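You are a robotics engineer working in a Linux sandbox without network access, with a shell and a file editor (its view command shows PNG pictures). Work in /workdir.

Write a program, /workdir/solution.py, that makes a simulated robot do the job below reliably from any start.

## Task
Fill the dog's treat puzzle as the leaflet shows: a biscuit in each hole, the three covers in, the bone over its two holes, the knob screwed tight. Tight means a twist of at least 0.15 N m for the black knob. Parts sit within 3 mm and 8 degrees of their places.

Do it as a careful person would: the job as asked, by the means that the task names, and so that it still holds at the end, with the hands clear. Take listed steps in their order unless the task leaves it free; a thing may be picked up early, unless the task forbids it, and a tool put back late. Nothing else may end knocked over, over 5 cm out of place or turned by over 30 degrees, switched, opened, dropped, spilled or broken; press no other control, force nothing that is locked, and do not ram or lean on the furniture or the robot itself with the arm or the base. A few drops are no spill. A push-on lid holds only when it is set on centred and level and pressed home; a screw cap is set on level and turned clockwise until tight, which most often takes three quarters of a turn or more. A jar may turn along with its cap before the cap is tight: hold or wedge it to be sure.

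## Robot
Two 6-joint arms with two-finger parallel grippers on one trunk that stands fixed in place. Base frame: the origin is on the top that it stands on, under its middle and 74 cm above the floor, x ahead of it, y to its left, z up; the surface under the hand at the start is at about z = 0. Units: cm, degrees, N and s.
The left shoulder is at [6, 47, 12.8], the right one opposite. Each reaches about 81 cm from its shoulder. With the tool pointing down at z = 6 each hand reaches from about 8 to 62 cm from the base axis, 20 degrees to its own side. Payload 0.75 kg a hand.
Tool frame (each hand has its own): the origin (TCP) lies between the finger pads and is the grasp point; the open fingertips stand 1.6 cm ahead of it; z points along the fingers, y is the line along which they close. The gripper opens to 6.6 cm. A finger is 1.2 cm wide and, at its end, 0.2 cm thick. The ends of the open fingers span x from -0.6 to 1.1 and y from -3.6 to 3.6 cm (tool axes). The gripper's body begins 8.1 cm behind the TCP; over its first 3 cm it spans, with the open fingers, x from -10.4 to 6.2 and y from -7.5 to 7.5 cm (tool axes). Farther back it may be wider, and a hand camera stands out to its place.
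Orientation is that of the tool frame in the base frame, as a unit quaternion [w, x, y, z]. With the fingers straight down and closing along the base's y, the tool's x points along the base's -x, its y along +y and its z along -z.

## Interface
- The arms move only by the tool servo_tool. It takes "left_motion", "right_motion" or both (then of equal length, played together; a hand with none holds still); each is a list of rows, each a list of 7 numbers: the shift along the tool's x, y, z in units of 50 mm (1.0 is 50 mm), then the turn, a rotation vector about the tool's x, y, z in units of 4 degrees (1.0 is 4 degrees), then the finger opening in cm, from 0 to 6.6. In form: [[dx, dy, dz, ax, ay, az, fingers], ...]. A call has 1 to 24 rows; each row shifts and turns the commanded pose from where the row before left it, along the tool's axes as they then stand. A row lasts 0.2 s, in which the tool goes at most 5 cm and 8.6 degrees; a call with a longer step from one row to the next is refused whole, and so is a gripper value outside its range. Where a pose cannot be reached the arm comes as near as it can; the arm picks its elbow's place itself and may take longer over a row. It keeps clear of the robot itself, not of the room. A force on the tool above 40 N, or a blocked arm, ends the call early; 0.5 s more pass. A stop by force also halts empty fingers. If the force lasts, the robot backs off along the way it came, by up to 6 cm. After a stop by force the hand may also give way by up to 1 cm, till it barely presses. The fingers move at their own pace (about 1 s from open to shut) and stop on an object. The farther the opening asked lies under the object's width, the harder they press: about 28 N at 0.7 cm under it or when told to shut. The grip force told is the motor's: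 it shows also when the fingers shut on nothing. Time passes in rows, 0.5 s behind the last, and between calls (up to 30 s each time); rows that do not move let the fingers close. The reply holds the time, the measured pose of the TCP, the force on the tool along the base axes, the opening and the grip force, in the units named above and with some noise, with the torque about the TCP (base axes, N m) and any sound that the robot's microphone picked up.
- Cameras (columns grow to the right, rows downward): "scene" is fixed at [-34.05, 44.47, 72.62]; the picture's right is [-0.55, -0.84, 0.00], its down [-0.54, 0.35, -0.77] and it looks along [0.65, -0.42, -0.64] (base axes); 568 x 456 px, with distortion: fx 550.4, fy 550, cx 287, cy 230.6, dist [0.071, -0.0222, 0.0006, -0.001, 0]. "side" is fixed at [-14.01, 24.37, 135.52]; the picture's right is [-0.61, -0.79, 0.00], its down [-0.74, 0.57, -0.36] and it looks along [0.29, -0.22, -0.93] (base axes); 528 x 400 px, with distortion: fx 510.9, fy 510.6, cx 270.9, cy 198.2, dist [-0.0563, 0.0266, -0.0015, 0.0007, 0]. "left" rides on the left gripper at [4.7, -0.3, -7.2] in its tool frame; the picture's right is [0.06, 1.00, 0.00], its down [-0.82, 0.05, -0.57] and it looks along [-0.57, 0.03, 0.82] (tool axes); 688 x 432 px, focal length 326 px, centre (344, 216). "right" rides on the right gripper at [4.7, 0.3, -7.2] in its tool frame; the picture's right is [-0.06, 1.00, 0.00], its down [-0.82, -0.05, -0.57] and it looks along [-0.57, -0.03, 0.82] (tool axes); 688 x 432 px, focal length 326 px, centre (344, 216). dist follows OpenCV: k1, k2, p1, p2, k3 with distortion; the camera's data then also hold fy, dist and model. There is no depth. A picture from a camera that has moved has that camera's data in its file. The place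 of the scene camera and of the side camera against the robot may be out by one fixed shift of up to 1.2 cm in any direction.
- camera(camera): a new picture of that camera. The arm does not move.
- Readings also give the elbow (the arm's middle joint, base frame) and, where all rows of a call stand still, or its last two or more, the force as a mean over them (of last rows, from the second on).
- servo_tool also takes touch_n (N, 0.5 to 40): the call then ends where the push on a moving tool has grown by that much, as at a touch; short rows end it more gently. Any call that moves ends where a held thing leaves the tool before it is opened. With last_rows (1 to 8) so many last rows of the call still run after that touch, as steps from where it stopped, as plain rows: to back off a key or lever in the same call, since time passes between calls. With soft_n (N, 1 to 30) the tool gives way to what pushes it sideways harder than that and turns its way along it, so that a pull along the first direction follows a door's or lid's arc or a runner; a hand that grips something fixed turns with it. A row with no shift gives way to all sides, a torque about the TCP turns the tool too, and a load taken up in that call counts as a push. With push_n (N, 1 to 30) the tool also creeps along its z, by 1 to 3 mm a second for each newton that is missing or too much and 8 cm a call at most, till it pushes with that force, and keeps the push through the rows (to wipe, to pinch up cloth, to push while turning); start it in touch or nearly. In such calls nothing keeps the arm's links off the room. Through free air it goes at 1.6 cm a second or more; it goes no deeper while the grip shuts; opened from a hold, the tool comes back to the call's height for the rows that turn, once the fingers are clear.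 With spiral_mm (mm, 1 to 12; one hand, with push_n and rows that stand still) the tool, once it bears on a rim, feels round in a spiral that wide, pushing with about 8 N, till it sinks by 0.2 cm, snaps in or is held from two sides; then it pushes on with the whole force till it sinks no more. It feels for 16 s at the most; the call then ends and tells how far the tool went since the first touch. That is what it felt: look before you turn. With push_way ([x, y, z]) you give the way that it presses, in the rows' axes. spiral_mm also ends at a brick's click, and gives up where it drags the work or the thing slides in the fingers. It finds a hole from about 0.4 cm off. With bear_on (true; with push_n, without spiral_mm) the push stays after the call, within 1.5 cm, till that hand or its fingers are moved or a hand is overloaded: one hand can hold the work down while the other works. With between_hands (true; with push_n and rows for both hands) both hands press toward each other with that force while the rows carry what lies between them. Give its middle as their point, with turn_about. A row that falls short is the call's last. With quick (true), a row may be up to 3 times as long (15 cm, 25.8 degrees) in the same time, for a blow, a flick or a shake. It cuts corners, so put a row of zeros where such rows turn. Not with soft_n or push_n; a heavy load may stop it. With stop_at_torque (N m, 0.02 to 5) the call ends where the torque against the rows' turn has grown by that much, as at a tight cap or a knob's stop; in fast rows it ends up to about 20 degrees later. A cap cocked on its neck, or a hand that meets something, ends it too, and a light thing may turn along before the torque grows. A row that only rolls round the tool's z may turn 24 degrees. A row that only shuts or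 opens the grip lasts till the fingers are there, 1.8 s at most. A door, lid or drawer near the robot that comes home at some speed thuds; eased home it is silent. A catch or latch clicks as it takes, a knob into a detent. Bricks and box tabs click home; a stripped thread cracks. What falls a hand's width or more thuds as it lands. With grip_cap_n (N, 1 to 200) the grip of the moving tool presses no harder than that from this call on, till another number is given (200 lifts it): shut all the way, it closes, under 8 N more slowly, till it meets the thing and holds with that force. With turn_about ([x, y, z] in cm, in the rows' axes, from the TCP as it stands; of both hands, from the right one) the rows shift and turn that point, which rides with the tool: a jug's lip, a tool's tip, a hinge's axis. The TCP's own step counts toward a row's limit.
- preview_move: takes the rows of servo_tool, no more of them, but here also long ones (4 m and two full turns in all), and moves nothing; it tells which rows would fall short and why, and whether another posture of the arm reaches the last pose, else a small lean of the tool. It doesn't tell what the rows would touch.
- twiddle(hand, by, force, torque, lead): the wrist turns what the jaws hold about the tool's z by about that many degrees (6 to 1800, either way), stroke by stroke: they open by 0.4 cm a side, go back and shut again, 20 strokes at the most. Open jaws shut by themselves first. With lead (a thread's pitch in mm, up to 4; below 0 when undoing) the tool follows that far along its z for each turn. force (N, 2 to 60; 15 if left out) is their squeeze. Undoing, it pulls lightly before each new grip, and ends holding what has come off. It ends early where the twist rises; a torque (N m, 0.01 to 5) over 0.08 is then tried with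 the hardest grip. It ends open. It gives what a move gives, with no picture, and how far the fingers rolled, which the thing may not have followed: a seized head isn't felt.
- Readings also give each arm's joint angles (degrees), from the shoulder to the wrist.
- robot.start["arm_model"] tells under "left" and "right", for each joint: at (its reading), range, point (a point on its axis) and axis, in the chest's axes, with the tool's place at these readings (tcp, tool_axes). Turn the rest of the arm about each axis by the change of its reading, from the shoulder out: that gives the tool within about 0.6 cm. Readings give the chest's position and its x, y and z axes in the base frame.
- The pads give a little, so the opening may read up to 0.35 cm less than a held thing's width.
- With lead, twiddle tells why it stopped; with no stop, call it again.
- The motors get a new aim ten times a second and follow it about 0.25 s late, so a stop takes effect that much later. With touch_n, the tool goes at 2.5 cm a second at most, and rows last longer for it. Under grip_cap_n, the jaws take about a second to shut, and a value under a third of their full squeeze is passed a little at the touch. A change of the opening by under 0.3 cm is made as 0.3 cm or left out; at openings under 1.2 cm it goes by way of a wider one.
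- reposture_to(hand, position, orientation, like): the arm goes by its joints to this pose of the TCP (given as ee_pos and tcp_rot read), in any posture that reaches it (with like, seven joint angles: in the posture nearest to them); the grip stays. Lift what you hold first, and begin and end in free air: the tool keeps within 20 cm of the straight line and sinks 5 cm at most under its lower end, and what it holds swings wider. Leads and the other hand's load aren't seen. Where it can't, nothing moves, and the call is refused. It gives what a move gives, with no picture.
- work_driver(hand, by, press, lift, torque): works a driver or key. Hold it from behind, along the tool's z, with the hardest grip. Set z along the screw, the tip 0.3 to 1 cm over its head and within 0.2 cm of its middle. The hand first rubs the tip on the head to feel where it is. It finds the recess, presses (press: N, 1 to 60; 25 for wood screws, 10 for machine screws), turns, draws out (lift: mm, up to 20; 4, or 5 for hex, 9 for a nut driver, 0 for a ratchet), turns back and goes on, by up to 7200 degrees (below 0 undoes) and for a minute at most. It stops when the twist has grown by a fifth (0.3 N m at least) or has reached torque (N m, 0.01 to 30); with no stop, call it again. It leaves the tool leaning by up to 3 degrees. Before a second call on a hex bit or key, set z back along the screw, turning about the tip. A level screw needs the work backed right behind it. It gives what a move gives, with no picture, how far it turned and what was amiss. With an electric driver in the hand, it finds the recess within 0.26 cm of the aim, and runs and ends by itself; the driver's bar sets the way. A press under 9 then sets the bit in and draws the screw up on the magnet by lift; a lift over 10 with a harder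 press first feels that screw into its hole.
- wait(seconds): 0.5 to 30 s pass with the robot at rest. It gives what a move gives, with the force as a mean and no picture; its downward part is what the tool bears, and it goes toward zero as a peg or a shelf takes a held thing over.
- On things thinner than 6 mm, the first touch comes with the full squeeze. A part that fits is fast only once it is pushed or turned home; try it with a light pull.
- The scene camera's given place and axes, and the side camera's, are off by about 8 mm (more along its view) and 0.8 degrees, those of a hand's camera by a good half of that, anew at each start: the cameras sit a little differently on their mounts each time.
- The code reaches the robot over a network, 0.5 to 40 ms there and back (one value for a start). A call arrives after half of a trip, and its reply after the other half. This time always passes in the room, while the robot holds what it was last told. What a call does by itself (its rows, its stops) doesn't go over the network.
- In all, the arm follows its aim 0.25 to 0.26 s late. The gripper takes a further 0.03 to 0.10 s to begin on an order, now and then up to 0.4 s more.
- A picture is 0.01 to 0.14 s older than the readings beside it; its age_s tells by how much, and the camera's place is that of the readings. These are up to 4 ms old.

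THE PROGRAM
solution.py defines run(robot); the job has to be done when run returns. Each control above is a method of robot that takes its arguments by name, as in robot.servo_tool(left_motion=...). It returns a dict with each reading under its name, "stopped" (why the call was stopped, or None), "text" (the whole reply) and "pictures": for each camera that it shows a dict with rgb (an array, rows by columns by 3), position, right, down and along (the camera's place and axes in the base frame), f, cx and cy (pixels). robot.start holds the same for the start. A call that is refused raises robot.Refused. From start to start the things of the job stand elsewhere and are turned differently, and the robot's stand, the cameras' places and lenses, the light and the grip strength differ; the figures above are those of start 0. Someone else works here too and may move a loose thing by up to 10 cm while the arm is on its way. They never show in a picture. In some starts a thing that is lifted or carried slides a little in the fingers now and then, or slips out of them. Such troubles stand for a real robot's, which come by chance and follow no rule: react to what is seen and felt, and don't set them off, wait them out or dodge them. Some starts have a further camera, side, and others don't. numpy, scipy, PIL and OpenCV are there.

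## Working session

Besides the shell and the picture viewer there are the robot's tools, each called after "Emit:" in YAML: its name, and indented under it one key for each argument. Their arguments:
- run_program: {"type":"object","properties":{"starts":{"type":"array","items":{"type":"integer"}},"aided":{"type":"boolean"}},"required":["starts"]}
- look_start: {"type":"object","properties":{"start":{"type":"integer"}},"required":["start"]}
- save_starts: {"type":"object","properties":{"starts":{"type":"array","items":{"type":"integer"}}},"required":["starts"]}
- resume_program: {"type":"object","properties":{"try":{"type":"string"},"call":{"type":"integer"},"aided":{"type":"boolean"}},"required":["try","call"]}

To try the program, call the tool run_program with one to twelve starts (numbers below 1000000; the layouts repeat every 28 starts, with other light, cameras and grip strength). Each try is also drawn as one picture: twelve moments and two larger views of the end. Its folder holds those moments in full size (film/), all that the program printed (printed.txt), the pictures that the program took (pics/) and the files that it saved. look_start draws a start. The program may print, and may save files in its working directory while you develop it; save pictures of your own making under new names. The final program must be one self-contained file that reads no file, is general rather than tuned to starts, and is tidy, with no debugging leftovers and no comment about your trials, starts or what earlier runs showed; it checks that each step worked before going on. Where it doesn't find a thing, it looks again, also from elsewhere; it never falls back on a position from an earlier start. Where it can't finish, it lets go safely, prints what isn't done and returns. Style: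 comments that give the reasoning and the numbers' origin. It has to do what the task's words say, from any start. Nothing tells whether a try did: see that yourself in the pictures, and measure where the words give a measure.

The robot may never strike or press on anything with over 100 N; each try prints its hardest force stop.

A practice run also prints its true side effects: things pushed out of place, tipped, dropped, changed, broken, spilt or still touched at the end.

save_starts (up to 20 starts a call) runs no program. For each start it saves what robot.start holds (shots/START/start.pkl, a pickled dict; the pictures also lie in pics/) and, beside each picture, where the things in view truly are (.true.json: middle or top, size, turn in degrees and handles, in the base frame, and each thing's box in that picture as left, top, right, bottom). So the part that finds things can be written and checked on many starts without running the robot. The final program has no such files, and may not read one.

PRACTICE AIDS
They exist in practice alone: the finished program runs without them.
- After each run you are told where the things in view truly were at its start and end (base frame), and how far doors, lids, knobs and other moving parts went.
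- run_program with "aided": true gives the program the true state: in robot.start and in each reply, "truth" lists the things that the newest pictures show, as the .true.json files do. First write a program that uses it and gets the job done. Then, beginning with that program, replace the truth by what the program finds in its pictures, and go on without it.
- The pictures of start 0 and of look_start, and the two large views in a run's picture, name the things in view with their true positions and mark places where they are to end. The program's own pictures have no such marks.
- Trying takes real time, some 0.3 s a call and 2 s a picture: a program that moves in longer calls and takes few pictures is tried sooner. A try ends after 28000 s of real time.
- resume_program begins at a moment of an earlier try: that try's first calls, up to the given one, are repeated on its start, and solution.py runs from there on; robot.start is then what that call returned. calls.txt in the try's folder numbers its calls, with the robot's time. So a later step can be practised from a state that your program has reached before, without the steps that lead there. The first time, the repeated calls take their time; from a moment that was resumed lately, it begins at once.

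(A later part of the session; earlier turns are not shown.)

```bash
cd /workdir/dev/src; cat 40_arm.py 50_calibration.py
```

```text
# ---------------------------------------------------------------------------
# Moving an arm exactly, although its joints are soft and their readings are off.
# ---------------------------------------------------------------------------


class Setback(Exception):
    """A step did not work out; it is tried afresh from what can be seen then."""


class NoWay(Setback):
    """A move could not be planned; nothing has moved."""


def camera_pose(picture):
    left, _, right = np.linalg.svd(np.c_[picture["right"], picture["down"], picture["along"]])
    return pose(left @ right, picture["position"])


def steps_between(first, second, length=3.0, turn=6.0):
    """Poses on the straight way, the second included; 3 cm and 6 degrees fit in a row."""
    step = step_between(first, second)
    count = int(np.ceil(max(norm(step[:3]) / length, norm(step[3:]) / turn, 1e-6)))
    return [nudged(first, step * k / count) for k in range(1, count)] + [second]


class Arm:
    """One arm. Poses given to and by it are true ones: calibration is applied inside.

    A joint only follows once its aim is ahead by more than its friction band, so its lag
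    (aim less reading) is middle + PLAY or middle - PLAY after moving up or down. The middle
    depends on the load and is kept up to date from every move.
    """

    # Half widths of the bands in degrees, a little under those of slow sweeps to and fro:
    # falling short is put right by the next step, while overshooting would hunt.
    PLAY = np.array([0.24, 0.7, 0.45, 0.1, 0.1, 0.25])

    def __init__(self, robot, side):
        self.robot, self.side = robot, side
        self.offsets = np.zeros(6)
        self.middle = np.zeros(6)
        self.opening = OPEN
        self._read(robot.start)
        self.aim = self.read_pose
        self.given_mount = inv(self.read_pose) @ camera_pose(robot.start["pictures"][side])
        self.mount = self.given_mount
        self.balance = white_balance(robot.start["pictures"][side])

    def _read(self, reply):
        w, x, y, z = reply[self.side + "_tcp_rot"]
        self.read_pose = pose(Rotation.from_quat([x, y, z, w]).as_matrix(), reply[self.side + "_ee_pos"])
        # The joints are read to 0.1 degrees, the left arm's mirrored; the TCP's place to 0.1 mm.
        sign = -1 if self.side == "left" else 1
        q = np.delete(reply[self.side + "_joint angles"], 2) * np.array([sign, 1, 1, sign, 1, sign])
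        rates = point_rates(self.side, q)
        miss = self.read_pose[:3, 3] - forward(self.side, q)[:3, 3]
        self.q = q + rates.T @ np.linalg.solve(rates @ rates.T + 0.04 * np.eye(3), miss)
        self.force = np.array(reply[self.side + "_force"])
        self.gap = reply[self.side + "_finger_gap"]
        self.torque = np.array(reply[self.side + "_wrist_torque"])

    @property
    def tool(self):
        return forward(self.side, self.q + self.offsets)

    def joints_for(self, tool):
        """The readings at which the hand truly has this pose; None if that is out of reach."""
        q = backward(self.side, tool)
        if q is None:
            return None
        q = q - self.offsets
        # The elbow is straight at 11 degrees; close to that the arm gets inexact.
        return q if q[2] > 24 and q[4] > 12 and (q > JOINT_LOW + 5).all() and (q < JOINT_HIGH - 5).all() else None

    def play(self, aims, rest=0, free=True, **options):
        """Sends the aims (poses as the motors read them) as rows, and then rest still rows.
        free: the hand touches nothing, so that the joints' lag is worth learning from."""
        rows, last = [], self.aim
        for aim in aims:
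            for between in steps_between(last, aim, 4.8, 8.2):
                step = step_between(last, between)
                rows.append((between, [*map(float, step / (5, 5, 5, 4, 4, 4)), self.opening]))
                last = between
        rows += [(last, [0.0] * 6 + [self.opening])] * rest
        before = self.q
        for first in range(0, len(rows), 24):
            chunk = rows[first:first + 24]
            try:
                reply = self.robot.servo_tool(**{self.side + "_motion": [row for _, row in chunk]}, **options)
            except self.robot.Refused as refusal:
                raise Setback(f"the {self.side} arm refused to move: {refusal}") from None
            self.aim = chunk[-1][0]
            if self.took(reply):
                return reply
        if free:
            self._learn_lag(before)
        return reply

    def took(self, reply):
        """Takes in a reply. True if the call ended early: the robot then aims where it stands."""
        self._read(reply)
        early = bool(reply["stopped"]) or "out of reach" in reply["text"] or "now the measured" in reply["text"]
        if early:
            self.aim = self.read_pose
        return early

    def _learn_lag(self, before):
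        aimed = backward(self.side, self.aim)
        if aimed is None:
            return
        lag, change = aimed - self.q, self.q - before
        edge = lag - np.sign(change) * self.PLAY
        middle = np.where((abs(change) > 0.25) & (self.PLAY > 0.2), edge, self.middle)
        self.middle = np.clip(np.clip(middle, lag - self.PLAY, lag + self.PLAY), -2, 2)

    def _must(self, aims, rest=0, **options):
        """True if all was played, False after a stop at the asked torque; other stops are setbacks."""
        last = aims[-1] if aims else self.aim
        reply = self.play(aims, rest, **options)
        if "torque grew" in (reply["stopped"] or ""):
            return False
        if reply["stopped"] or self.aim is not last:
            raise Setback(f"the {self.side} arm was stopped: {reply['stopped'] or 'out of reach'}")
        return True

    def follow(self, tools, rest=0, **options):
        """Goes through true poses, each joint aimed ahead by its lag."""
        aims, q = [], self.q
        for tool in tools:
            goal = self.joints_for(tool)
            if goal is None:
                raise Setback(f"a pose is out of the {self.side} arm's reach")
            aims.append(forward(self.side, goal + self.middle + self.PLAY * np.clip((goal - q) / 0.3, -1, 1)))
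            q = goal
        return self._must(aims, rest, **options)

    def straight(self, tool, length=2.0, rest=0):
        self.follow(steps_between(self.tool, tool, length), rest)

    def shift_to(self, *places, free=True):
        """Takes the TCP through places by shifts alone: rows that turn add about 1 mm of scatter."""
        aim, q, aims, goals = self.aim, self.q, [], [self.tool[:3, 3]]
        for place in places:
            goals += list(np.linspace(goals[-1], place, int(np.ceil(norm(place - goals[-1]) / 0.6 + 1e-6)) + 1)[1:])
        for goal in goals[1:]:
            for _ in range(40):  # the aim is drawn on until the joints would have followed
                aimed = backward(self.side, aim)
                if aimed is None:
                    raise Setback(f"a place is out of the {self.side} arm's reach")
                after = np.clip(q, aimed - self.middle - self.PLAY, aimed - self.middle + self.PLAY)
                short = goal - forward(self.side, after + self.offsets)[:3, 3]
                if norm(short) < 0.01:
                    break
                aim = moved(aim, short)
            aims.append(aim)
            q = after
        self._must(aims, free=free)

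    def settle(self, place, sideways=0.06, upward=0.1, point=(0, 0, 0), tries=7):
        """Shifts until the point of the tool is at the place. False if it does not get there."""
        for attempt in range(tries + 1):
            short = place - carry(self.tool, point)
            if norm(short[:2]) < sideways and abs(short[2]) < upward:
                return True
            if attempt < tries:
                self.shift_to(self.tool[:3, 3] + short)
        return False

    def fingers(self, opening, squeeze=None):
        self.opening = float(opening)
        self._must([], 2, free=False, **({} if squeeze is None else {"grip_cap_n": float(squeeze)}))

    def look(self):
        picture = self.robot.camera(camera=self.side)["pictures"][self.side]
        q = backward(self.side, camera_pose(picture) @ inv(self.given_mount))
        return Shot(self, picture, self.q if q is None else q, self.gap)


class Shot:
    """A picture with the readings that go with it, to be viewed under the latest calibration."""

    def __init__(self, arm, picture, q, gap):
        self.arm, self.picture, self.q, self.gap = arm, picture, q, gap

    def tool(self):
        return forward(self.arm.side, self.q + self.arm.offsets)

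    def view(self):
        view = View(self.picture, self.tool() @ self.arm.mount, self.arm.balance)
        return view.hiding([carry(self.tool(), screen) for screen in finger_screens(self.gap)], margin=3)
# ---------------------------------------------------------------------------
# Calibration. Each joint reads off by a constant of up to some degrees, and each camera
# sits up to 2 cm from its given place. Pictures of the board and of the fingers give both.
# ---------------------------------------------------------------------------

OFFSET_SPREAD = np.array([1.2, 0.5, 0.5, 3.0, 2.0, 2.5])
MOUNT_SPREAD = np.array([0.4, 0.4, 1.2, 0.6, 0.6, 0.6])
ARM_SCATTER = np.array([0.03, 0.03, 0.03, 0.08, 0.08, 0.08])  # what the constants leave unexplained


def whitener(fit, relative):
    """Scales a miss of the fitted pose (relative: as the camera has it) to unit variance."""
    back = inv(relative)
    lever = np.cross(back[:3, 3], back[:3, :3].T).T * np.pi / 180
    transfer = np.block([[back[:3, :3], lever], [np.zeros((3, 3)), back[:3, :3]]])
    variance = inv(fit.information + 1e-3 * np.eye(6)) + transfer @ np.diag(ARM_SCATTER**2) @ transfer.T
    return np.linalg.cholesky(inv(variance)).T


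class Calibration:
    def __init__(self, arms):
        self.arms = arms
        self.boards, self.fingers = [], {}

    def add_fingers(self, shot):
        """The fingers' edges tell where the camera sits on the hand. Something dark behind them
        can mislead the fit, so only the best picture of each opening is kept."""
        arm, shape = shot.arm, finger_shape(shot.gap)
        view = View(shot.picture, np.eye(4), arm.balance)
        expected = inv(arm.given_mount)
        fits = [fit_shape(view, shape, expected, MOUNT_SPREAD, moved(expected, depth * UP),
                          (16, 12, 8, 5, 3, 2, 2), axes=np.eye(3))
                for depth in np.arange(-2.8, 2.5, 0.4)]
        best, key = max(fits, key=lambda fit: fit.count), (arm, shot.gap > OPEN / 2)
        if best.score > 0.9 and (key not in self.fingers or best.count > self.fingers[key].count):
            self.fingers[key] = best
            arm.mount = inv(best.pose)

    def add_board(self, shot, view, fit):
        relative = inv(view.camera) @ fit.pose
        self.boards.append((shot, relative, whitener(fit, relative)))

    def _adjust(self, stay):
        """Least squares; stay numbers, for each picture, the place at which the board then stood."""
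        fingers = [(arm, fit.pose, whitener(fit, fit.pose)) for (arm, _), fit in self.fingers.items()]

        def unpack(values):
            arms = {arm: (values[12 * k:12 * k + 6], nudged(arm.given_mount, values[12 * k + 6:12 * k + 12]))
                    for k, arm in enumerate(self.arms)}
            return arms, [upright(x, y, BOARD_TOP, yaw) for x, y, yaw in values[24:].reshape(-1, 3)]

        def misses(values):
            arms, boards = unpack(values)
            parts = [values[:24] / np.tile(np.r_[OFFSET_SPREAD, MOUNT_SPREAD], 2)]
            parts += [scale @ step_between(relative, inv(arms[arm][1])) for arm, relative, scale in fingers]
            for (shot, relative, scale), number in zip(self.boards, stay):
                offsets, mount = arms[shot.arm]
                camera = forward(shot.arm.side, shot.q + offsets) @ mount
                parts.append(scale @ step_between(camera @ relative, boards[number]))
            return np.concatenate(parts)

        guess = [np.r_[arm.offsets, step_between(arm.given_mount, arm.mount)] for arm in self.arms]
        for number in range(stay[-1] + 1):
            shot, relative, _ = self.boards[list(stay).index(number)]
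            board = shot.tool() @ shot.arm.mount @ relative
            guess.append([board[0, 3], board[1, 3], yaw_of(board)])
        result = least_squares(misses, np.concatenate(guess), method="lm", ftol=1e-4)
        return result.cost, *unpack(result.x)

    def solve(self):
        """Updates the arms and returns the board's latest pose.

        Someone may have slid the board between two pictures. A sound fit costs less than 3 a
        picture; while it costs more, the break in the series that helps most is allowed for.
        """
        count = len(self.boards)
        stay = np.zeros(count, int)
        best = self._adjust(stay)
        for _ in range(min(3, count - 1)):
            if best[0] < 10 + 3 * count:
                break
            options = [stay + (np.arange(count) >= k) for k in range(1, count) if stay[k] == stay[k - 1]]
            best, stay = min(((self._adjust(option), option) for option in options), key=lambda pair: pair[0][0])
        self.cost, arms, boards = best
        for arm, (offsets, mount) in arms.items():
            arm.offsets, arm.mount = offsets, mount
        return boards[-1]
```

```bash
cd /workdir/dev/src; cat 60_scene.py 70_plan.py
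```

```text
# ---------------------------------------------------------------------------
# What is known of the table: where things lie, and what the hands must keep clear of.
# ---------------------------------------------------------------------------


class Thing:
    def __init__(self, kind, placed):
        self.kind, self.pose = kind, placed


class Seat:
    """A part's place in the board's frame. rim: the height at which it first meets the board."""

    def __init__(self, kind, centre, height, rim, name):
        self.kind, self.local, self.rim, self.name = kind, upright(*centre, height), rim, name
        self.filled = False


def leaflet_steps():
    """The seats in the order of the leaflet."""
    seats = [Seat(BISCUIT, centre, -HOLE_DEPTH, -RECESS_DEPTH, f"biscuit under the {kind.name}")
             for kind, (centre, _) in RECESSES.items()]
    seats += [Seat(BISCUIT, centre, -HOLE_DEPTH, 0, "biscuit under the bone") for centre in PLAIN_HOLES]
    seats += [Seat(kind, centre, -RECESS_DEPTH, 0, kind.name) for kind, (centre, _) in RECESSES.items()]
    return seats + [Seat(BONE, STUD, 0, STUD_HEIGHT, "bone"), Seat(KNOB, STUD, BONE.height, STUD_HEIGHT, "knob")]


def rod(start, end, radius):
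    """A round bar between two points, as a shape and its pose."""
    start, end = np.array(start, float), np.array(end, float)
    along = unit(end - start)
    across = unit(np.cross(along, (0.02, 1, 0.03)))
    shape = Shape().solid(None, circle(radius / np.cos(np.pi / 8), count=8), [(0, 0), (0, norm(end - start))], 0)
    return shape, pose(np.c_[across, np.cross(along, across), along], start)


# The robot's trunk, which leans back, and the arms' feet.
ROBOT_PARTS = [rod((0, 0, 0), (0, 0, 4.5), 6.0), rod((0, 0, 0), (0, 0, 9), 4.5), rod((0, 0, 8), (-18, 0, 48), 3.0)]
for shoulder in SHOULDER.values():
    ROBOT_PARTS += [rod(shoulder * (1, 1, 0), shoulder * (1, 1, 0.15), 11.0),
                    rod(shoulder * (1, 1, 0), shoulder * (1, 1, 1.4), 6.0)]

# Walls stand close beyond the table top. It is sure to cover the first area, which ends with the
# arms' feet, and is taken to go on towards the second only as far as it has been seen to.
SURE_AREA = np.array([[-6.0, -55.0], [70.0, 55.0]])
WIDEST_AREA = np.array([[-14.0, -80.0], [80.0, 80.0]])


def ground_grid(area, cell):
    return np.stack(np.meshgrid(*(np.arange(*ends, cell) for ends in area.T), indexing="ij"), -1)


def fit_spread(kind, shift, lean, turn):
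    return [shift, shift, 0.3, lean, lean, turn if kind.period else 0.1]


def locate(view, kind, near, radius, any_yaw=False):
    """Fits an upright part within radius of a pose; None if it is not there."""
    turns = np.arange(0, kind.period, 10) - kind.period / 2 if any_yaw and kind.period else [0]
    fits = []
    for start in match_poses(view, kind.shape, [near @ upright(0, 0, 0, turn) for turn in turns], radius)[:3]:
        ray = start[:3, 3] - view.camera[:3, 3]
        start = moved(start, ray * (near[2, 3] - start[2, 3]) / ray[2])
        fits.append(fit_shape(view, kind.shape, start, fit_spread(kind, 1.0, 1.0, 10)))
    best = max(fits, key=lambda fit: fit.count, default=None)
    if best is None or best.score < 0.55 or abs(best.pose[2, 3] - near[2, 3]) > 0.7:
        return None
    showing = len(kind.shape.seen_from(carry(inv(best.pose), view.camera[:3, 3]))["point"])
    return best if best.count > 0.35 * showing else None


class Scene:
    def __init__(self, arms):
        self.arms = arms
        self.board = self.leaflet = None
        self.doubt = 4.0  # how far the hands may be off, as long as they are not calibrated
        self.seats = leaflet_steps()
        self.loose = []
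        self.area = SURE_AREA.copy()
        spots = ground_grid(SURE_AREA + ((-2, -10), (0, 10)), 2.0).reshape(-1, 2)
        reach = np.min([norm(spots - shoulder[:2], axis=1) for shoulder in SHOULDER.values()], 0)
        self.spots = at_height(spots[(reach > 11) & (reach < 68) & (norm(spots, axis=1) > 6)], 0.8)
        self.unseen = np.ones(len(self.spots), bool)

    def seated(self):
        return [Thing(seat.kind, self.board @ seat.local) for seat in self.seats if seat.filled]

    def tall_things(self, arm, with_other_arm=True):
        """All that stands higher than the parts, as (shape, pose), without this arm."""
        things = list(ROBOT_PARTS)
        if self.leaflet is not None:
            things.append((LEAFLET, self.leaflet @ LEAFLET_UPRIGHT))
        for other in self.arms:
            if with_other_arm and other is not arm:
                elbow, wrist, tool = arm_chain(other.side, other.q + other.offsets)
                things += [rod(SHOULDER[other.side], elbow, 5.0), rod(elbow, wrist, 5.0),
                           rod(*carry(tool, [(0, 0, 2), (0, 0, -24)]), 6.0),
                           rod(*carry(tool, [(-2, 0, -7), (-2, 0, -14)]), 9.0)]
        return things

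    def obstacles(self, arm, but=None, near_margin=0.1, with_other_arm=True):
        bodies = [(shape, placed, 1.0 + self.doubt) for shape, placed in self.tall_things(arm, with_other_arm)]
        if self.board is not None:
            bodies.append((BOARD, self.board, near_margin + self.doubt))
            bodies += [(thing.kind.shape, thing.pose, near_margin)
                       for thing in self.loose + self.seated() if thing is not but]
        return Obstacles(bodies, self.area)

    def clear_view(self, view, arm):
        """The view without what might be mistaken for a part: the leaflet's drawings, the robot."""
        return view.hiding([corners for shape, placed in self.tall_things(arm) for corners in shape.corners_at(placed)])

    def board_view(self, view):
        """The view without the parts that cover marks of the board."""
        screens = []
        for thing in self.seated():
            shrink = np.diag([0.8, 0.8, 1, 1]) if thing.kind in RECESSES else np.eye(4)
            if thing.kind not in (BISCUIT, BONE):
                screens += thing.kind.shape.corners_at(thing.pose @ shrink)
        return view.hiding(screens)

    def track_board(self, view):
        """Refits the board, which may have been slid. False if the view does not pin it down."""
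        shape = BOARD
        for seat in self.seats:
            if seat.kind is BONE and seat.filled:
                shape = shape.joined(BONE.shape, seat.local)
        expected = upright(*self.board[:2, 3], BOARD_TOP, yaw_of(self.board))
        fit = fit_shape(self.board_view(view), shape, expected, [0.5, 0.5, 0.12, 0.3, 0.3, 1.5], reaches=(10, 6, 4, 2, 2))
        if fit.score < 0.7:
            fit = find_board(view, [2, 2, 0.15, 0.3, 0.3, 5])
            if fit is None:
                return False
        level = np.ix_([0, 1, 5], [0, 1, 5])
        if (np.sqrt(np.diag(inv(fit.information[level] + 1e-6 * np.eye(3)))) > (0.06, 0.06, 0.5)).any():
            return False
        self.board = fit.pose
        return True

    def survey(self, view, arm):
        """Enters the parts that a view shows on the table, and ticks off the area seen."""
        view = self.clear_view(view, arm).hiding(BOARD.corners_at(self.board))
        pixels = view.project(self.spots)[:, None] + circle(12, count=6)
        close = norm(self.spots - view.camera[:3, 3], axis=1) < 55
        self.unseen &= ~((pick_pixels(view.free, pixels).min(1) > 0.99) & close)
        self._widen_area(view)
        for kind in KINDS:
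            for near in self._blobs(view, kind):
                fit = locate(view, kind, near, 0.5 + 0.4 * kind.radius, any_yaw=True)
                if fit is not None:
                    self.enter(kind, fit.pose)
                    if kind is not BISCUIT:  # a cover's handle might pass for a biscuit, the bone's hole for the knob
                        view = view.hiding(kind.shape.corners_at(fit.pose), 0)

    def _widen_area(self, view):
        grid = ground_grid(WIDEST_AREA, 1.0)
        ground = np.dstack([grid, np.zeros(grid.shape[:2])])
        green = pick_pixels(view.maps["table"] * view.free, view.project(ground)) > 0.95
        green &= norm(ground - view.camera[:3, 3], axis=2) < 2.5 * view.camera[2, 3]  # not at a grazing angle
        green = cv2.morphologyEx(green.astype(np.uint8), cv2.MORPH_OPEN, np.ones((7, 7))) > 0
        known = np.vstack([self.area, grid[green]])
        self.area = np.array([known.min(0), known.max(0)])

    def _blobs(self, view, kind):
        """Poses at the patches of the part's colour that are about its size."""
        mask = ((view.maps[kind.colour] > 0.5) & (view.free > 0)).astype(np.uint8)
        _, _, stats, middles = cv2.connectedComponentsWithStats(cv2.morphologyEx(mask, cv2.MORPH_OPEN, np.ones((3, 3))))
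        for area, place in zip(stats[1:, cv2.CC_STAT_AREA], view.on_plane(middles[1:], 0.8)):
            local = carry(inv(view.camera), place)
            size = area * (local[2] / view.focal) ** 2
            footprint = cv2.contourArea(cv2.convexHull(kind.shape.corners()[:, :2].astype(np.float32)))
            inside = (place[:2] > self.area[0] - 2).all() and (place[:2] < self.area[1] + 2).all()
            if inside and norm(local) < 60 and 0.15 < size / footprint < 4:
                yield upright(*place[:2])

    def enter(self, kind, placed):
        """Notes a part. There is one of each kind, but for the biscuits."""
        same = [thing for thing in self.loose
                if thing.kind is kind and (kind is not BISCUIT or apart(thing.pose, placed) < 2.0)]
        yaw = yaw_of(placed)
        if not same:
            self.loose.append(Thing(kind, upright(*placed[:3, 3], yaw)))
            return
        before = yaw_of(same[0].pose)
        same[0].pose = upright(*placed[:3, 3], before + wrap(yaw - before, kind.period) if kind.period else before)

    def find_leaflet(self, views):
        """Tries poses of the sheet: it should be pale inside, with table just below its lower edge."""
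        across = np.linspace(-20, 20, 11)
        inside = carry(SHEET_IN_LEAFLET, [(x, y, 0) for x in (-14.3, -8, 0) for y in across])
        outside = np.array([(-1.0, y, 0) for y in across] + [(x, y, 0) for x in (0, 2) for y in (-22.5, 22.5)] * 2)
        places = at_height(np.stack(np.meshgrid(np.arange(30, 70, 1.0), np.arange(-40, 41, 2.0)), -1).reshape(-1, 2), 0)
        best = (0.0, None)
        for yaw in range(-40, 41, 4):
            total = np.zeros(len(places))
            for view in views:
                for points, sign in ((inside, 0.5), (outside, -1)):
                    pixels = view.project(places[:, None] + points @ rot_z(yaw).T)
                    table = pick_pixels(view.maps["table"] * view.free, pixels)
                    pale = pick_pixels(view.maps["white"] * view.free, pixels) if sign > 0 else 0
                    total += (sign * (pale - table)).sum(1)
            best = max(best, (total.max(), upright(*places[np.argmax(total)], yaw)), key=lambda pair: pair[0])
        if best[0] > 10:
            self.leaflet = best[1]


class Obstacles:
    """Convex solids, each grown by its margin, the table, and the walls round the area."""

    def __init__(self, bodies, area):
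        self.area, self.planes, boxes = area, [], []
        for shape, placed, margin in bodies:
            self.planes += shape.planes_at(placed, margin)
            boxes += [(corners.min(0) - margin - 2, corners.max(0) + margin + 2) for corners in shape.corners_at(placed)]
        self.low, self.high = np.array(boxes).transpose(1, 0, 2)

    def room(self, points):
        """The least distance of the points from any solid, counted up to 2 cm."""
        near = ((points[:, None] > self.low) & (points[:, None] < self.high)).all(2)
        # The walls stand ahead and to the right, 2 to 3 cm beyond the table's edges.
        least = min(2.0, self.area[1, 0] + 1 - points[:, 0].max(), points[:, 1].min() - self.area[0, 1] + 1)
        for number in np.flatnonzero(near.any(0)):
            normals, limits = self.planes[number]
            least = min(least, (points[near[:, number]] @ normals.T - limits).max(1).min())
        return least
# ---------------------------------------------------------------------------
# Choosing grips and ways.
# ---------------------------------------------------------------------------

CARRY_HEIGHT = 8.0  # of fingertips and load: above the board with its covers, stud and knob
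SIDE_ROOM = 0.8  # between each open finger and the part
ELBOW_CORNERS = np.array([[-2, 4.5, 32], [-2, -4.5, 32]])  # they stand out behind when the arm draws in
TILTS = (0, 8, 16, 24, 32)


def hand_points(gap, load=None):
    return np.vstack(both_fingers(FINGER_HULL, gap) + [GRIPPER_BODY] + ([] if load is None else [load]))


def hand_room(arm, tool, points, obstacles):
    """Room round the hand and the arm at a pose; minus infinity where it is out of reach."""
    q = arm.joints_for(tool)
    if q is None:
        return -np.inf
    elbow, wrist, _ = arm_chain(arm.side, q + arm.offsets)
    forearm = np.linspace(wrist, elbow, 5)[1:-1, None] + at_height(circle(3.5, count=4), -3.0)
    housing = SHOULDER[arm.side] + ELBOW_CORNERS @ (rot_z(q[0]) @ rot_y(q[1])).T
    points = np.vstack([carry(tool, points), forearm.reshape(-1, 3), housing])
    return min(obstacles.room(points), points[:, 2].min())


def grip_pose(kind, yaw, tilt):
    """The hand in the part's frame. A tilted fingertip hangs lower, so it is raised by that."""
    hand = hand_pose((0, 0, 0), yaw, tilt)
    height = kind.tips + 0.4 + 0.4 * abs(np.sin(np.radians(tilt)))
    return moved(hand, height * UP - hand[:3, :3] @ PAD)


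def hover(arm, tool, rise, along_fingers=False):
    """The pose raised, and drawn towards the shoulder as far as that takes to reach it."""
    raised = moved(tool, rise * (tool[:3, 2] / tool[2, 2] if along_fingers else UP))
    inward = unit((SHOULDER[arm.side] - tool[:3, 3]) * (1, 1, 0))
    options = (moved(raised, distance * inward) for distance in np.arange(0, 12, 0.5))
    return next((option for option in options if arm.joints_for(option) is not None), raised)


def strain(arm, tool, rise, points, obstacles):
    """How awkward it is to come down by rise to this pose: infinite if it cannot be done."""
    top = arm.joints_for(moved(tool, rise * UP))
    if top is None:
        return np.inf
    room = hand_room(arm, tool, points, obstacles)
    if room > 0:
        room = min(room, hand_room(arm, moved(tool, rise * UP), points, obstacles))
    if room <= 0:
        return np.inf
    return (max(0, 45 - top[2]) / 12) ** 2 + (top[5] / 110) ** 2 + (top[3] / 40) ** 2 + 4 * max(0, 0.6 - room)


class Move:
    """One arm's way to take a part and set it down: its grip, and the part's turn at the goal."""

    def __init__(self, cost=np.inf, arm=None, grip=None, turn=0.0):
        self.cost, self.arm, self.grip, self.turn = cost, arm, grip, turn


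def plan_move(scene, thing, source, goal, rise, tilts=TILTS):
    """The easiest move. The part stays level, so the hand's tilt is the same at both ends."""
    kind, best = thing.kind, Move()
    points = hand_points(kind.width + 2 * SIDE_ROOM)
    yaws = (0, 180) if kind is BONE else range(0, 360, 10)  # the bone is gripped across its bar
    for arm in scene.arms:
        if max(norm(end[:2, 3] - SHOULDER[arm.side][:2]) for end in (source, goal)) > 72:
            continue
        obstacles = scene.obstacles(arm, but=thing, with_other_arm=False)
        for tilt in sorted([*tilts, *(-tilt for tilt in tilts[1:])], key=abs):
            base = (tilt / 11) ** 2 * (1 if tilt > 0 else 1.5)
            if base > best.cost:
                continue

            @functools.cache
            def setting(yaw):
                tool = goal @ grip_pose(kind, yaw, tilt)
                return strain(arm, moved(tool, rise[0] * UP), rise[1] - rise[0], points, obstacles)

            for yaw in yaws:
                grip = grip_pose(kind, yaw, tilt)
                taking = base + strain(arm, source @ grip, 1.5, points, obstacles)
                if taking < best.cost:
                    turn = min(kind.likenesses(), key=lambda turn: setting((yaw + turn) % 360))
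                    cost = taking + setting((yaw + turn) % 360)
                    if cost < best.cost:
                        best = Move(cost, arm, grip, turn)
    return best


def knob_grip(yaw, tilt):
    """As grip_pose, but with the knob on the wrist's axis: an upright hand then only has to roll."""
    return grip_pose(KNOB, yaw, tilt) @ pose(place=(PAD[0] * max(0, 1 - tilt / 16), 0, 0))


def plan_stroke(arm, knob, obstacles):
    """The longest clockwise stroke about the knob: its length, the hand's first yaw and its tilt."""
    points, best = hand_points(KNOB.width + 2 * SIDE_ROOM), (0, 0, 0)
    for tilt in TILTS:
        first = None
        for yaw in heading(arm.side, knob[:3, 3]) + np.arange(160, -161, -8):
            tool = moved(knob_grip(yaw, tilt), knob[:3, 3])
            if hand_room(arm, tool, points, obstacles) < 0.1 or arm.joints_for(moved(tool, 0.6 * UP)) is None:
                first = None
                continue
            first = yaw if first is None else first
            if first - yaw > best[0] + 8:
                best = (first - yaw, first, tilt)
    return best


def polar(side, tool):
    """A pose as seen from the shoulder: bearing, distance, height, and yaw, tilt and roll."""
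    bearing = heading(side, tool[:3, 3])
    angles = Rotation.from_matrix(rot_z(-bearing) @ tool[:3, :3] @ rot_y(180)).as_euler("ZYX", degrees=True)
    return np.array([bearing, norm(tool[:2, 3] - SHOULDER[side][:2]), tool[2, 3], *angles])


def from_polar(side, values):
    bearing, distance, height, yaw, pitch, roll = values
    place = SHOULDER[side] * (1, 1, 0) + rot_z(bearing) @ (distance, 0, height)
    return pose(rot_z(bearing + yaw) @ rot_y(pitch) @ rot_x(roll) @ rot_y(180), place)


def plan_way(arm, goal, points, obstacles):
    """Legs of poses to the goal: up, round the shoulder and down, as low and direct as is clear."""
    ends = polar(arm.side, arm.tool), polar(arm.side, goal)
    needed = min(0.0, hand_room(arm, arm.tool, points, obstacles) - 0.3, hand_room(arm, goal, points, obstacles) - 0.3)
    hanging = max(end[2, 3] - carry(end, points)[:, 2].min() for end in (arm.tool, goal))
    spans = ((0, 75), (0, 58), (30, 58), (0, 52), (36, 52), (42, 56), (0, 45), (36, 38), (0, 30))
    detours = itertools.product((0, 4, 9, 16), spans, (1, 0))
    for lift, span, keep_tilt in sorted(detours, key=lambda way: way[0] - 0.2 * np.ptp(way[1]) - 3 * way[2]):
        vias = [np.array([end[0], np.clip(end[1], *span), max(end[2], CARRY_HEIGHT + hanging + lift), *end[3:]])
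                for end in ends]
        if not keep_tilt:
            vias[0][3] = vias[1][3] = 0
        corners, legs = [ends[0], *vias, ends[1]], []
        for first, second in zip(corners, corners[1:]):
            change = abs(second - first) / (3.0 / np.radians(max(first[1], second[1])), 3.0, 3.0, 6.0, 6.0, 6.0)
            count = int(np.ceil(max(norm(change[:3]), norm(change[3:]) + abs(second - first)[0] / 8)))
            if change.max() > 0.02:
                legs.append([from_polar(arm.side, values) for values in np.linspace(first, second, count + 1)[1:]])
        if all(hand_room(arm, tool, points, obstacles) > max(needed, -9) for leg in legs for tool in leg):
            return legs
    raise NoWay(f"the {arm.side} arm has no clear way")


def viewpoint(arm, target, distance, obstacles, turn=0.0, tilt=0.0):
    """A clear pose from which the target shows above the fingers, or else between them."""
    points = hand_points(OPEN)
    bearing = heading(arm.side, target)
    for back in range(0, 30, 3):
        for extra_turn, extra_tilt in ((0, 0), (0, 10), (-35, 0), (35, 0), (0, 20), (-70, 0), (70, 0)):
            hand = hand_pose((0, 0, 0), bearing + turn + extra_turn, tilt + extra_tilt)
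            # 16 degrees off the fingers' line, as the camera has it, is the middle of the free rows.
            sight = arm.mount[:3, 3] + (distance + 7.2) * np.array([-np.tan(np.radians(16)), 0, 1])
            tool = moved(hand, target - hand[:3, :3] @ sight - back * rot_z(bearing)[:, 0])
            q = arm.joints_for(tool)
            if q is not None and q[2] > 35 and hand_room(arm, tool, points, obstacles) > 1.0:
                return tool
    return None
```

```bash
cd /workdir/dev/src; cat 80_job.py
```

```text
# ---------------------------------------------------------------------------
# The job.
# ---------------------------------------------------------------------------

# Views of the board for calibration: distance, turn and tilt of the hand.
CALIBRATION_VIEWS = ((24, 0, 0), (22, 50, 18), (22, -50, 18), (17, -20, -12), (15, 70, 0), (13, 0, 22), (12, -65, 0))

TIGHT = 0.15  # N m


class Job:
    def __init__(self, robot):
        self.robot = robot
        self.arms = [Arm(robot, side) for side in SHOULDER]
        self.scene = Scene(self.arms)
        self.holder = self.held = self.hold = None  # an arm, the part in its hand, and its pose in the tool frame

    # ----- getting about -----

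    def load(self):
        return None if self.held is None else carry(self.hold, self.held.kind.shape.corners()[::3])

    def go(self, arm, goal, rest=0):
        points = hand_points(max(arm.opening, arm.gap), self.load() if arm is self.holder else None)
        legs = plan_way(arm, goal, points, self.scene.obstacles(arm, but=self.held, near_margin=0.8))
        for leg in legs:
            arm.follow(leg, rest if leg is legs[-1] else 0)

    def park(self, arm):
        """Out of the other arm's way, over the hand's own end of the table."""
        goal = hand_pose(SHOULDER[arm.side] * (1, 0.94, 0) + (32, 0, 18), 0)
        if apart(arm.tool, goal) > 4:
            self.go(arm, goal)

    def travel(self, arm, goal, rest=1):
        for other in self.arms:
            if other is not arm:
                self.park(other)
        self.go(arm, goal, rest)

    def look_at(self, arm, target, distance, turn=0.0, tilt=0.0):
        """A picture of the target, or None if the arm has no place to take it from."""
        tool = viewpoint(arm, target, distance, self.scene.obstacles(arm, with_other_arm=False), turn, tilt)
        if tool is None:
            return None
        if self.held is None:
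            arm.opening = OPEN
        try:
            self.travel(arm, tool, rest=2)
        except NoWay:
            return None
        return arm.look()

    def nearest_arm(self, place):
        return min(self.arms, key=lambda arm: norm(place[:2] - SHOULDER[arm.side][:2]))

    # ----- getting to know the arms and the table -----

    def calibrate(self):
        scene, calibration, shots = self.scene, Calibration(self.arms), []
        for arm in self.arms:
            self.park(arm)
        for arm in self.arms:
            # First a look across the table from well back, for the leaflet and the board.
            sign = np.sign(SHOULDER[arm.side][1])
            outlooks = [hand_pose((26, 20 * sign, 26), yaw * sign, tilt) for yaw, tilt in ((-30, 22), (-65, 5), (0, 10))]
            for outlook in outlooks:
                self.travel(arm, outlook, rest=2)
                shots.append(arm.look())
                calibration.add_fingers(shots[-1])
                view = shots[-1].view()
                if scene.leaflet is None:
                    scene.find_leaflet([view])
                fit = find_board(view, [3, 3, 2, 5, 5, 5])
                if fit is not None:
                    calibration.add_board(shots[-1], view, fit)
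                    scene.board = upright(*fit.pose[:2, 3], BOARD_TOP, yaw_of(fit.pose))
                if scene.board is not None and scene.leaflet is not None:
                    break
            if scene.board is None:
                raise Setback("the board is nowhere to be seen")
            for distance, turn, tilt in CALIBRATION_VIEWS:
                shot = self.look_at(arm, scene.board[:3, 3], distance, turn, tilt)
                if shot is None:
                    continue
                shots.append(shot)
                calibration.add_fingers(shot)
                view = shot.view()
                fit = find_board(view, [3, 3, 2, 5, 5, 5])
                if fit is not None:
                    calibration.add_board(shot, view, fit)
                    scene.board = calibration.solve()
            arm.fingers(2.5)
            calibration.add_fingers(arm.look())
            arm.opening = OPEN
        scene.board = calibration.solve()
        scene.doubt = 0.0
        views = [shot.view() for shot in shots]
        scene.find_leaflet(views)
        for shot, view in zip(shots, views):
            scene.survey(view, shot.arm)

    def search(self, kind, near):
        """Looks over the table, from the spots nearest to near outwards, until a part shows."""
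        scene = self.scene
        for turn in (0, 60, -60):
            while scene.unseen.any():
                if any(thing.kind is kind for thing in scene.loose):
                    return
                spots = scene.spots[scene.unseen]
                first = spots[np.argmin(norm(spots[:, :2] - near[:2], axis=1))]
                target = spots[norm(spots - first, axis=1) < 16].mean(0)
                arm = self.nearest_arm(target)
                scene.unseen &= norm(scene.spots - first, axis=1) > 5
                shot = self.look_at(arm, target, 26, turn)
                if shot is not None:
                    view = shot.view()
                    scene.track_board(view)
                    scene.survey(view, arm)
            scene.unseen[:] = True
        raise Setback(f"no {kind.name} is to be seen")

    def see_board(self, arm):
        """Finds the board again after it was not where it was expected."""
        for distance, turn in ((22, 0), (30, 45), (30, -45)):
            shot = self.look_at(arm, self.scene.board[:3, 3], distance, turn)
            if shot is not None and self.scene.track_board(self.without_load(shot)):
                return
        raise Setback("the board is nowhere to be seen")

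    # ----- taking a part -----

    def sight(self, arm, thing, radius):
        """Measures a part's place afresh. Raises a setback if it has gone or been moved."""
        view = arm.look().view()
        before = thing.pose
        fit = locate(view, thing.kind, before, radius, any_yaw=radius > 1)
        if fit is None:
            self.scene.loose.remove(thing)
            self.scene.unseen |= norm(self.scene.spots - before[:3, 3], axis=1) < 16
        if fit is None or radius > 1:
            self.scene.survey(view, arm)
        if fit is None:
            raise Setback(f"the {thing.kind.name} is not where it was")
        self.scene.enter(thing.kind, fit.pose)

    def take(self, arm, thing, grip):
        kind = thing.kind
        arm.opening = OPEN
        self.travel(arm, hover(arm, thing.pose @ grip, CARRY_HEIGHT + 1 - kind.tips, along_fingers=True))
        self.sight(arm, thing, 2.0)
        arm.opening = kind.width + 2 * SIDE_ROOM
        if strain(arm, thing.pose @ grip, 1.5, hand_points(arm.opening), self.scene.obstacles(arm, but=thing)) == np.inf:
            raise Setback(f"there is no room to grip the {kind.name} this way")
        arm.straight(hover(arm, thing.pose @ grip, kind.height - kind.tips + 1.5, along_fingers=True), rest=1)
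        self.sight(arm, thing, 0.8)
        pads = carry(thing.pose @ grip, PAD)
        arm.settle(pads + 0.5 * UP, 0.15, 0.3, PAD, tries=2)
        if not arm.settle(pads, 0.08, 0.1, PAD) and norm(pads - carry(arm.tool, PAD)) > 0.25:
            raise Setback(f"the fingers did not get round the {kind.name}")
        arm.fingers(0, kind.squeeze)
        self.holder, self.held, self.hold = arm, thing, inv(arm.tool) @ thing.pose
        self.scene.loose.remove(thing)
        self.check_grip(arm)
        arm.shift_to(arm.tool[:3, 3] + 1.2 * UP)
        arm.straight(hover(arm, arm.tool, CARRY_HEIGHT - 0.7 - thing.pose[2, 3]))
        self.check_grip(arm)

    def gripping(self, arm):
        """The pads give by up to 0.35 cm."""
        return -0.55 < arm.gap - self.held.kind.width < 0.25

    def check_grip(self, arm):
        if not self.gripping(arm):
            raise Setback(f"the {self.held.kind.name} is not in the fingers")

    # ----- setting it down -----

    def without_load(self, shot):
        view = shot.view()
        return view if self.held is None else view.hiding(self.held.kind.shape.corners_at(shot.tool() @ self.hold), 6)

    def measure_hold(self, shot):
        """Finds how the part now sits in the fingers: it may slide and pivot between the pads."""
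        kind, tool, view = self.held.kind, shot.tool(), shot.view()
        expected = tool @ self.hold
        pivots = [tool @ pose(rot_y(angle), PAD - rot_y(angle) @ PAD) @ self.hold for angle in (0, -12, 12)]
        spread = [0.5, 0.08, 0.5, 1.5, 6, 6 if kind.period else 1.5]
        fits = [fit_shape(view, kind.shape, expected, spread, start, axes=tool[:3, :3])
                for start in [expected] + match_poses(view, kind.shape, pivots, 0.8)]
        best = max(fits, key=lambda fit: fit.count + 3 * (fit is fits[0]))
        if best.score < 0.5:
            raise Setback(f"the {kind.name} cannot be made out in the fingers")
        self.hold = inv(tool) @ best.pose

    def line_up(self, arm, seat, turn):
        """Brings the part to just over its seat, with the board and the part measured in one picture."""
        scene = self.scene

        def wanted(height):
            return scene.board @ upright(*seat.local[:2, 3], height, turn)

        for _ in range(4):
            goal = wanted(0)
            self.travel(arm, hover(arm, goal @ inv(self.hold), CARRY_HEIGHT + 0.5 - BOARD_TOP), rest=2)
            shot = arm.look()
            self.check_grip(arm)
            self.measure_hold(shot)
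            if not scene.track_board(self.without_load(shot)):
                self.see_board(arm)
            elif apart(goal, wanted(0)) < 1.0:
                break
        else:
            raise Setback("the board keeps moving")
        height = max(seat.rim, 0) + 0.7
        arm.straight(wanted(height + 0.6) @ inv(self.hold))
        for _ in range(5):
            arm.settle(wanted(height)[:3, 3], 0.1, 0.2, self.hold[:3, 3], tries=3)
            shot = arm.look()
            self.check_grip(arm)
            self.measure_hold(shot)
            scene.track_board(self.without_load(shot))
            miss = step_between(wanted(height), shot.tool() @ self.hold)
            if norm(miss[3:5]) < 1.5 and (abs(miss[5]) < 1.0 or not seat.kind.period):
                if norm(miss[:2]) < 0.25:
                    return wanted
            else:
                arm.straight(wanted(height + 0.4) @ inv(self.hold))
        raise Setback(f"the {seat.kind.name} could not be lined up")

    def lower(self, arm, place):
        """Takes the part straight down to a place. False if it stays caught on something.

        The arm gives 1.4 N for each mm that its aim lies deeper, so steps of 0.6 cm press with
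        8 N at most. That does not overcome the joints' friction sideways: a part that is caught
        on a chamfer is led round in a small circle, and slides in when pushed the right way.
        """
        point, circles, radius = self.hold[:3, 3], [0.3, 0.15], 0.0
        while True:
            before = carry(arm.tool, point)
            if before[2] < place[2] + 0.2:
                return True
            goal = arm.tool[:3, 3] + np.r_[place[:2] - before[:2], max(place[2] - before[2] - radius, -0.6)]
            ring = goal + at_height(circle(radius, count=8), 0) if radius else []
            arm.shift_to(*ring, goal, free=False)
            after = carry(arm.tool, point)[2]
            if after < max(before[2] - 0.15, place[2] + 0.2):
                radius = 0.0
            elif circles:
                radius = circles.pop()
            else:
                return False

    def way_in(self, seat):
        """Pairs of heights: the part is centred exactly at the first and then lowered to the second."""
        if seat.kind is BISCUIT:  # as deep as the fingertips can follow; it drops the last centimetre
            tips = carry(inv(self.hold), np.vstack(both_fingers(FINGER_HULL, BISCUIT.width)))[:, 2].min()
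            return [(seat.rim + 0.2, seat.rim - tips + 0.05)]
        if seat.kind is BONE:  # the stud widens into a sleeve 1.5 cm over the board
            return [(seat.rim + 0.2, seat.rim - 0.6), (1.7, -0.05)]
        return [(seat.rim + 0.2, (THREAD_START if seat.kind is KNOB else seat.local[2, 3]) - 0.05)]

    def insert(self, arm, seat, wanted):
        for over, down in self.way_in(seat):
            arm.settle(wanted(over)[:3, 3], 0.1 if seat.kind is BISCUIT else 0.06, 0.12, self.hold[:3, 3], tries=8)
            if not self.lower(arm, wanted(down)[:3, 3]):
                return False
        return True

    def let_go(self, arm, room=0.5):
        width = self.held.kind.width
        self.holder = self.held = self.hold = None
        arm.fingers(width + 2 * room)

    def withdraw(self, arm):
        """Straight up off a part, and on to where it shows above the open fingers."""
        arm.shift_to(arm.tool[:3, 3] + 2.5 * UP)
        arm.opening = OPEN
        arm.straight(hover(arm, arm.tool, 2.5, along_fingers=True), rest=2)

    def put_in(self, arm, seat, turn):
        for _ in range(3):
            wanted = self.line_up(arm, seat, turn)
            if self.insert(arm, seat, wanted):
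                break
            arm.settle(wanted(max(seat.rim, 0) + 1.0)[:3, 3], 0.5, 0.4, self.hold[:3, 3], tries=3)
        else:
            raise Setback(f"the {seat.name} does not go in")
        if seat.kind is KNOB:  # a quarter turn starts the thread
            self.stroke(arm, arm.tool @ self.hold, 100, stop_at_torque=TIGHT)
        self.let_go(arm, 0.25 if seat.kind is BISCUIT else 0.5)
        self.withdraw(arm)
        seat.filled = True
        seat.filled = self.check_seat(arm.look().view(), seat)
        if not seat.filled:
            raise Setback(f"the {seat.name} does not sit right")

    def check_seat(self, view, seat):
        """True if the part sits in its seat. Its seat's pose then takes on the measured turn."""
        kind, scene = seat.kind, self.scene
        scene.track_board(view)
        sunk = seat.local[2, 3] < 0
        shape = kind.shape.above(1.2 if kind is BISCUIT else 0.7) if sunk else kind.shape
        expected = scene.board @ (upright(*STUD, THREAD_START) if kind is KNOB else seat.local)
        fit = fit_shape(view, shape, expected, [0.3, 0.3, 0.5, 6, 6, 5 if kind.period else 0.1])
        miss = step_between(expected, fit.pose)
        self.last = Fit(inv(expected) @ fit.pose, fit.score, fit.count)
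        if fit.score < 0.3 or norm(miss[:2]) > 0.5 or miss[2] > 0.6 or norm(miss[3:5]) > (15 if kind is BISCUIT else 5):
            return False
        if kind is BONE:
            seat.local = seat.local @ upright(0, 0, 0, miss[5])
        return True

    # ----- the knob -----

    def stroke(self, arm, knob, angle, step=7.5, **options):
        """Turns the hand clockwise about the knob's axis, following the thread. False at a torque stop."""
        about = upright(*knob[:3, 3])
        hand = inv(about) @ arm.tool
        turns = np.linspace(0, angle, int(np.ceil(abs(angle) / step)) + 1)[1:]
        tools = [about @ upright(0, 0, -PITCH * turn / 360, -turn) @ hand for turn in turns]
        tools = list(itertools.takewhile(lambda tool: arm.joints_for(tool) is not None, tools))
        return not tools or arm.follow(tools, free=False, **options)

    def grip_knob(self, arm, knob):
        """Winds the open hand back and grips. Returns the knob as seen, and the stroke's length."""
        length, yaw, tilt = plan_stroke(arm, knob, self.scene.obstacles(arm))
        if length < 30:
            raise Setback("there is no room to turn the knob")
        now = polar(arm.side, arm.tool)[3] + heading(arm.side, knob[:3, 3])
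        arm.shift_to(arm.tool[:3, 3] + 0.3 * UP)
        arm.follow([moved(knob_grip(turned, tilt), knob[:3, 3] + 0.4 * UP)
                    for turned in np.linspace(now, yaw, int(abs(yaw - now) / 7.5) + 2)], rest=1)
        fit = locate(arm.look().view(), KNOB, knob, 0.4)
        if fit is None:
            raise Setback("the knob is not where it was")
        knob = upright(*fit.pose[:3, 3])
        arm.settle(carry(knob @ knob_grip(yaw, tilt), PAD), 0.1, 0.15, PAD, tries=6)
        arm.fingers(0, KNOB.squeeze)
        if arm.gap < KNOB.width - 0.55:
            raise Setback("the knob is not in the fingers")
        return knob, length

    def twist(self, arm, knob, angle):
        """Turns on slowly in short steps and returns the mean torque that the wrist reads."""
        torques = []
        for _ in range(6):
            self.stroke(arm, knob, angle / 6, step=2.5)
            torques.append(arm.torque[2])
        return np.mean(torques[1:])

    def tighten(self):
        scene = self.scene
        knob = scene.board @ upright(*STUD, THREAD_START)
        strokes = {arm: plan_stroke(arm, knob, scene.obstacles(arm, with_other_arm=False)) for arm in self.arms}
        arm = max(self.arms, key=lambda arm: strokes[arm][0] - 4 * strokes[arm][2] - apart(arm.tool, knob))
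        _, yaw, tilt = strokes[arm]
        arm.opening = KNOB.width + 2 * SIDE_ROOM
        self.travel(arm, hover(arm, moved(knob_grip(yaw, tilt), knob[:3, 3]), 3.5, along_fingers=True), rest=2)
        fit = locate(arm.look().view(), KNOB, knob, 1.0)
        if fit is None:
            raise Setback("the knob is not where it was")
        knob = upright(*fit.pose[:3, 3])
        arm.straight(moved(knob_grip(yaw, tilt), knob[:3, 3] + 0.5 * UP), length=1.0)
        for _ in range(40):
            knob, length = self.grip_knob(arm, knob)
            if self.stroke(arm, knob, length, stop_at_torque=TIGHT):
                knob = moved(knob, -PITCH * length / 360 * UP)
                arm.fingers(KNOB.width + 2 * SIDE_ROOM)
                continue
            break
        arm.fingers(KNOB.width + 2 * SIDE_ROOM)
        knob, length = self.grip_knob(arm, knob)
        print('twist', self.twist(arm, knob, 45), knob[2, 3] - BOARD_TOP)
        arm.fingers(KNOB.width + 2 * SIDE_ROOM)
        print('idle', self.twist(arm, knob, 30))
        self.withdraw(arm)

    def put_down(self, arm, spot):
        thing = self.held
        self.travel(arm, hover(arm, spot @ inv(self.hold), CARRY_HEIGHT + 0.5), rest=2)
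        self.check_grip(arm)
        self.measure_hold(arm.look())
        arm.straight(moved(spot, 1.5 * UP) @ inv(self.hold))
        arm.settle(spot[:3, 3] + 0.5 * UP, 0.3, 0.15, self.hold[:3, 3], tries=3)
        self.lower(arm, spot[:3, 3] - 0.05 * UP)
        self.let_go(arm)
        self.scene.enter(thing.kind, spot)
        self.withdraw(arm)

    # ----- the steps -----

    def free_spots(self, thing, goal):
        """Clear places on the table for handing a part over, those best reached first."""
        scene, kind = self.scene, thing.kind
        obstacles = scene.obstacles(None, but=thing, near_margin=1.0, with_other_arm=False)
        reach = np.max([norm(scene.spots[:, :2] - SHOULDER[self.nearest_arm(end[:3, 3]).side][:2], axis=1)
                        for end in (thing.pose, goal)], 0)
        outline = kind.shape.corners()[::2]
        taken = []
        for number in np.argsort(np.maximum(reach, 45) + 0.05 * norm(scene.spots - goal[:3, 3], axis=1) + 5 * scene.unseen):
            place = scene.spots[number]
            inset = min((place[:2] - scene.area[0]).min(), (scene.area[1] - place[:2]).min())
            if reach[number] > 68 or inset < 2 + kind.radius or any(norm(place - old) < 5 for old in taken):
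                continue
            spots = [upright(*place[:2], 0, yaw) for yaw in (range(0, 180, 30) if kind is BONE else [0])]
            spots = [spot for spot in spots if obstacles.room(carry(spot, outline)) > 0]
            taken += [place] * bool(spots)
            yield from spots

    def plan(self, seat):
        """The part to fetch and the move; with a spot if it has to be handed over there first."""
        scene, kind = self.scene, seat.kind
        goal = scene.board @ seat.local
        # The fingertips go a little way into the recesses, which have room for them.
        lowest = 0.2 - kind.tips - seat.local[2, 3] if kind is BISCUIT else 0.0
        rise = (lowest, max(seat.rim, 0) + 1.3 - seat.local[2, 3])
        things = [thing for thing in scene.loose if thing.kind is kind]
        thing, move = min(((thing, plan_move(scene, thing, thing.pose, goal, rise)) for thing in things),
                          key=lambda pair: pair[1].cost)
        best = (move.cost, thing, move, None)
        if move.cost > 8:
            thing = min(things, key=lambda thing: apart(thing.pose, goal))
            for spot in itertools.islice(self.free_spots(thing, goal), 24):
                second = plan_move(scene, thing, spot, goal, rise)
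                if second.cost + 5 < best[0]:
                    first = plan_move(scene, thing, thing.pose, spot, (0, 1.5))
                    best = min(best, (first.cost + second.cost + 5, thing, first, spot), key=lambda option: option[0])
                if best[0] < 9:
                    break
        if best[0] == np.inf:
            raise Setback(f"no arm can bring the {kind.name} to its place")
        return best[1:]

    def fill(self, seat):
        while not seat.filled:
            self.search(seat.kind, self.scene.board[:3, 3])
            thing, move, spot = self.plan(seat)
            self.take(move.arm, thing, move.grip)
            if spot is None:
                self.put_in(move.arm, seat, move.turn)
            else:
                self.put_down(move.arm, spot @ upright(0, 0, 0, move.turn))

    def set_aside(self, arm):
        """Puts the held part on the table, to take it afresh."""
        thing = self.held
        thing.pose = arm.tool @ self.hold
        obstacles = self.scene.obstacles(arm, with_other_arm=False)
        points = hand_points(thing.kind.width + 2 * SIDE_ROOM)
        for spot in self.free_spots(thing, thing.pose):
            turn = min(thing.kind.likenesses(),
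                       key=lambda turn: strain(arm, spot @ upright(0, 0, 0, turn) @ inv(self.hold), 1.5, points, obstacles))
            spot = spot @ upright(0, 0, 0, turn)
            if strain(arm, spot @ inv(self.hold), 1.5, points, obstacles) < 6:
                return self.put_down(arm, spot)
        raise Setback(f"there is no place to put the {thing.kind.name} down")

    def recover(self):
        """After a setback: frees the hands, and notes where a lost part has to be looked for."""
        scene, arm = self.scene, self.holder
        if arm is not None:
            arm.play([], 4)
            if self.gripping(arm):
                self.set_aside(arm)
            else:
                scene.unseen |= norm(scene.spots[:, :2] - arm.tool[:2, 3], axis=1) < 25
                self.let_go(arm)
                arm.look()

    def run(self):
        self.calibrate()
        for seat in self.scene.seats:
            for _ in range(5):
                try:
                    self.recover()
                    self.fill(seat)
                    break
                except Setback as setback:
                    if "sit right" in str(setback):
                        seat.filled = True
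                        break
                    if "to be seen" in str(setback):
                        raise
        self.tighten()
        for arm in self.arms:
            self.park(arm)


def run(robot):
    Job(robot).run()
```

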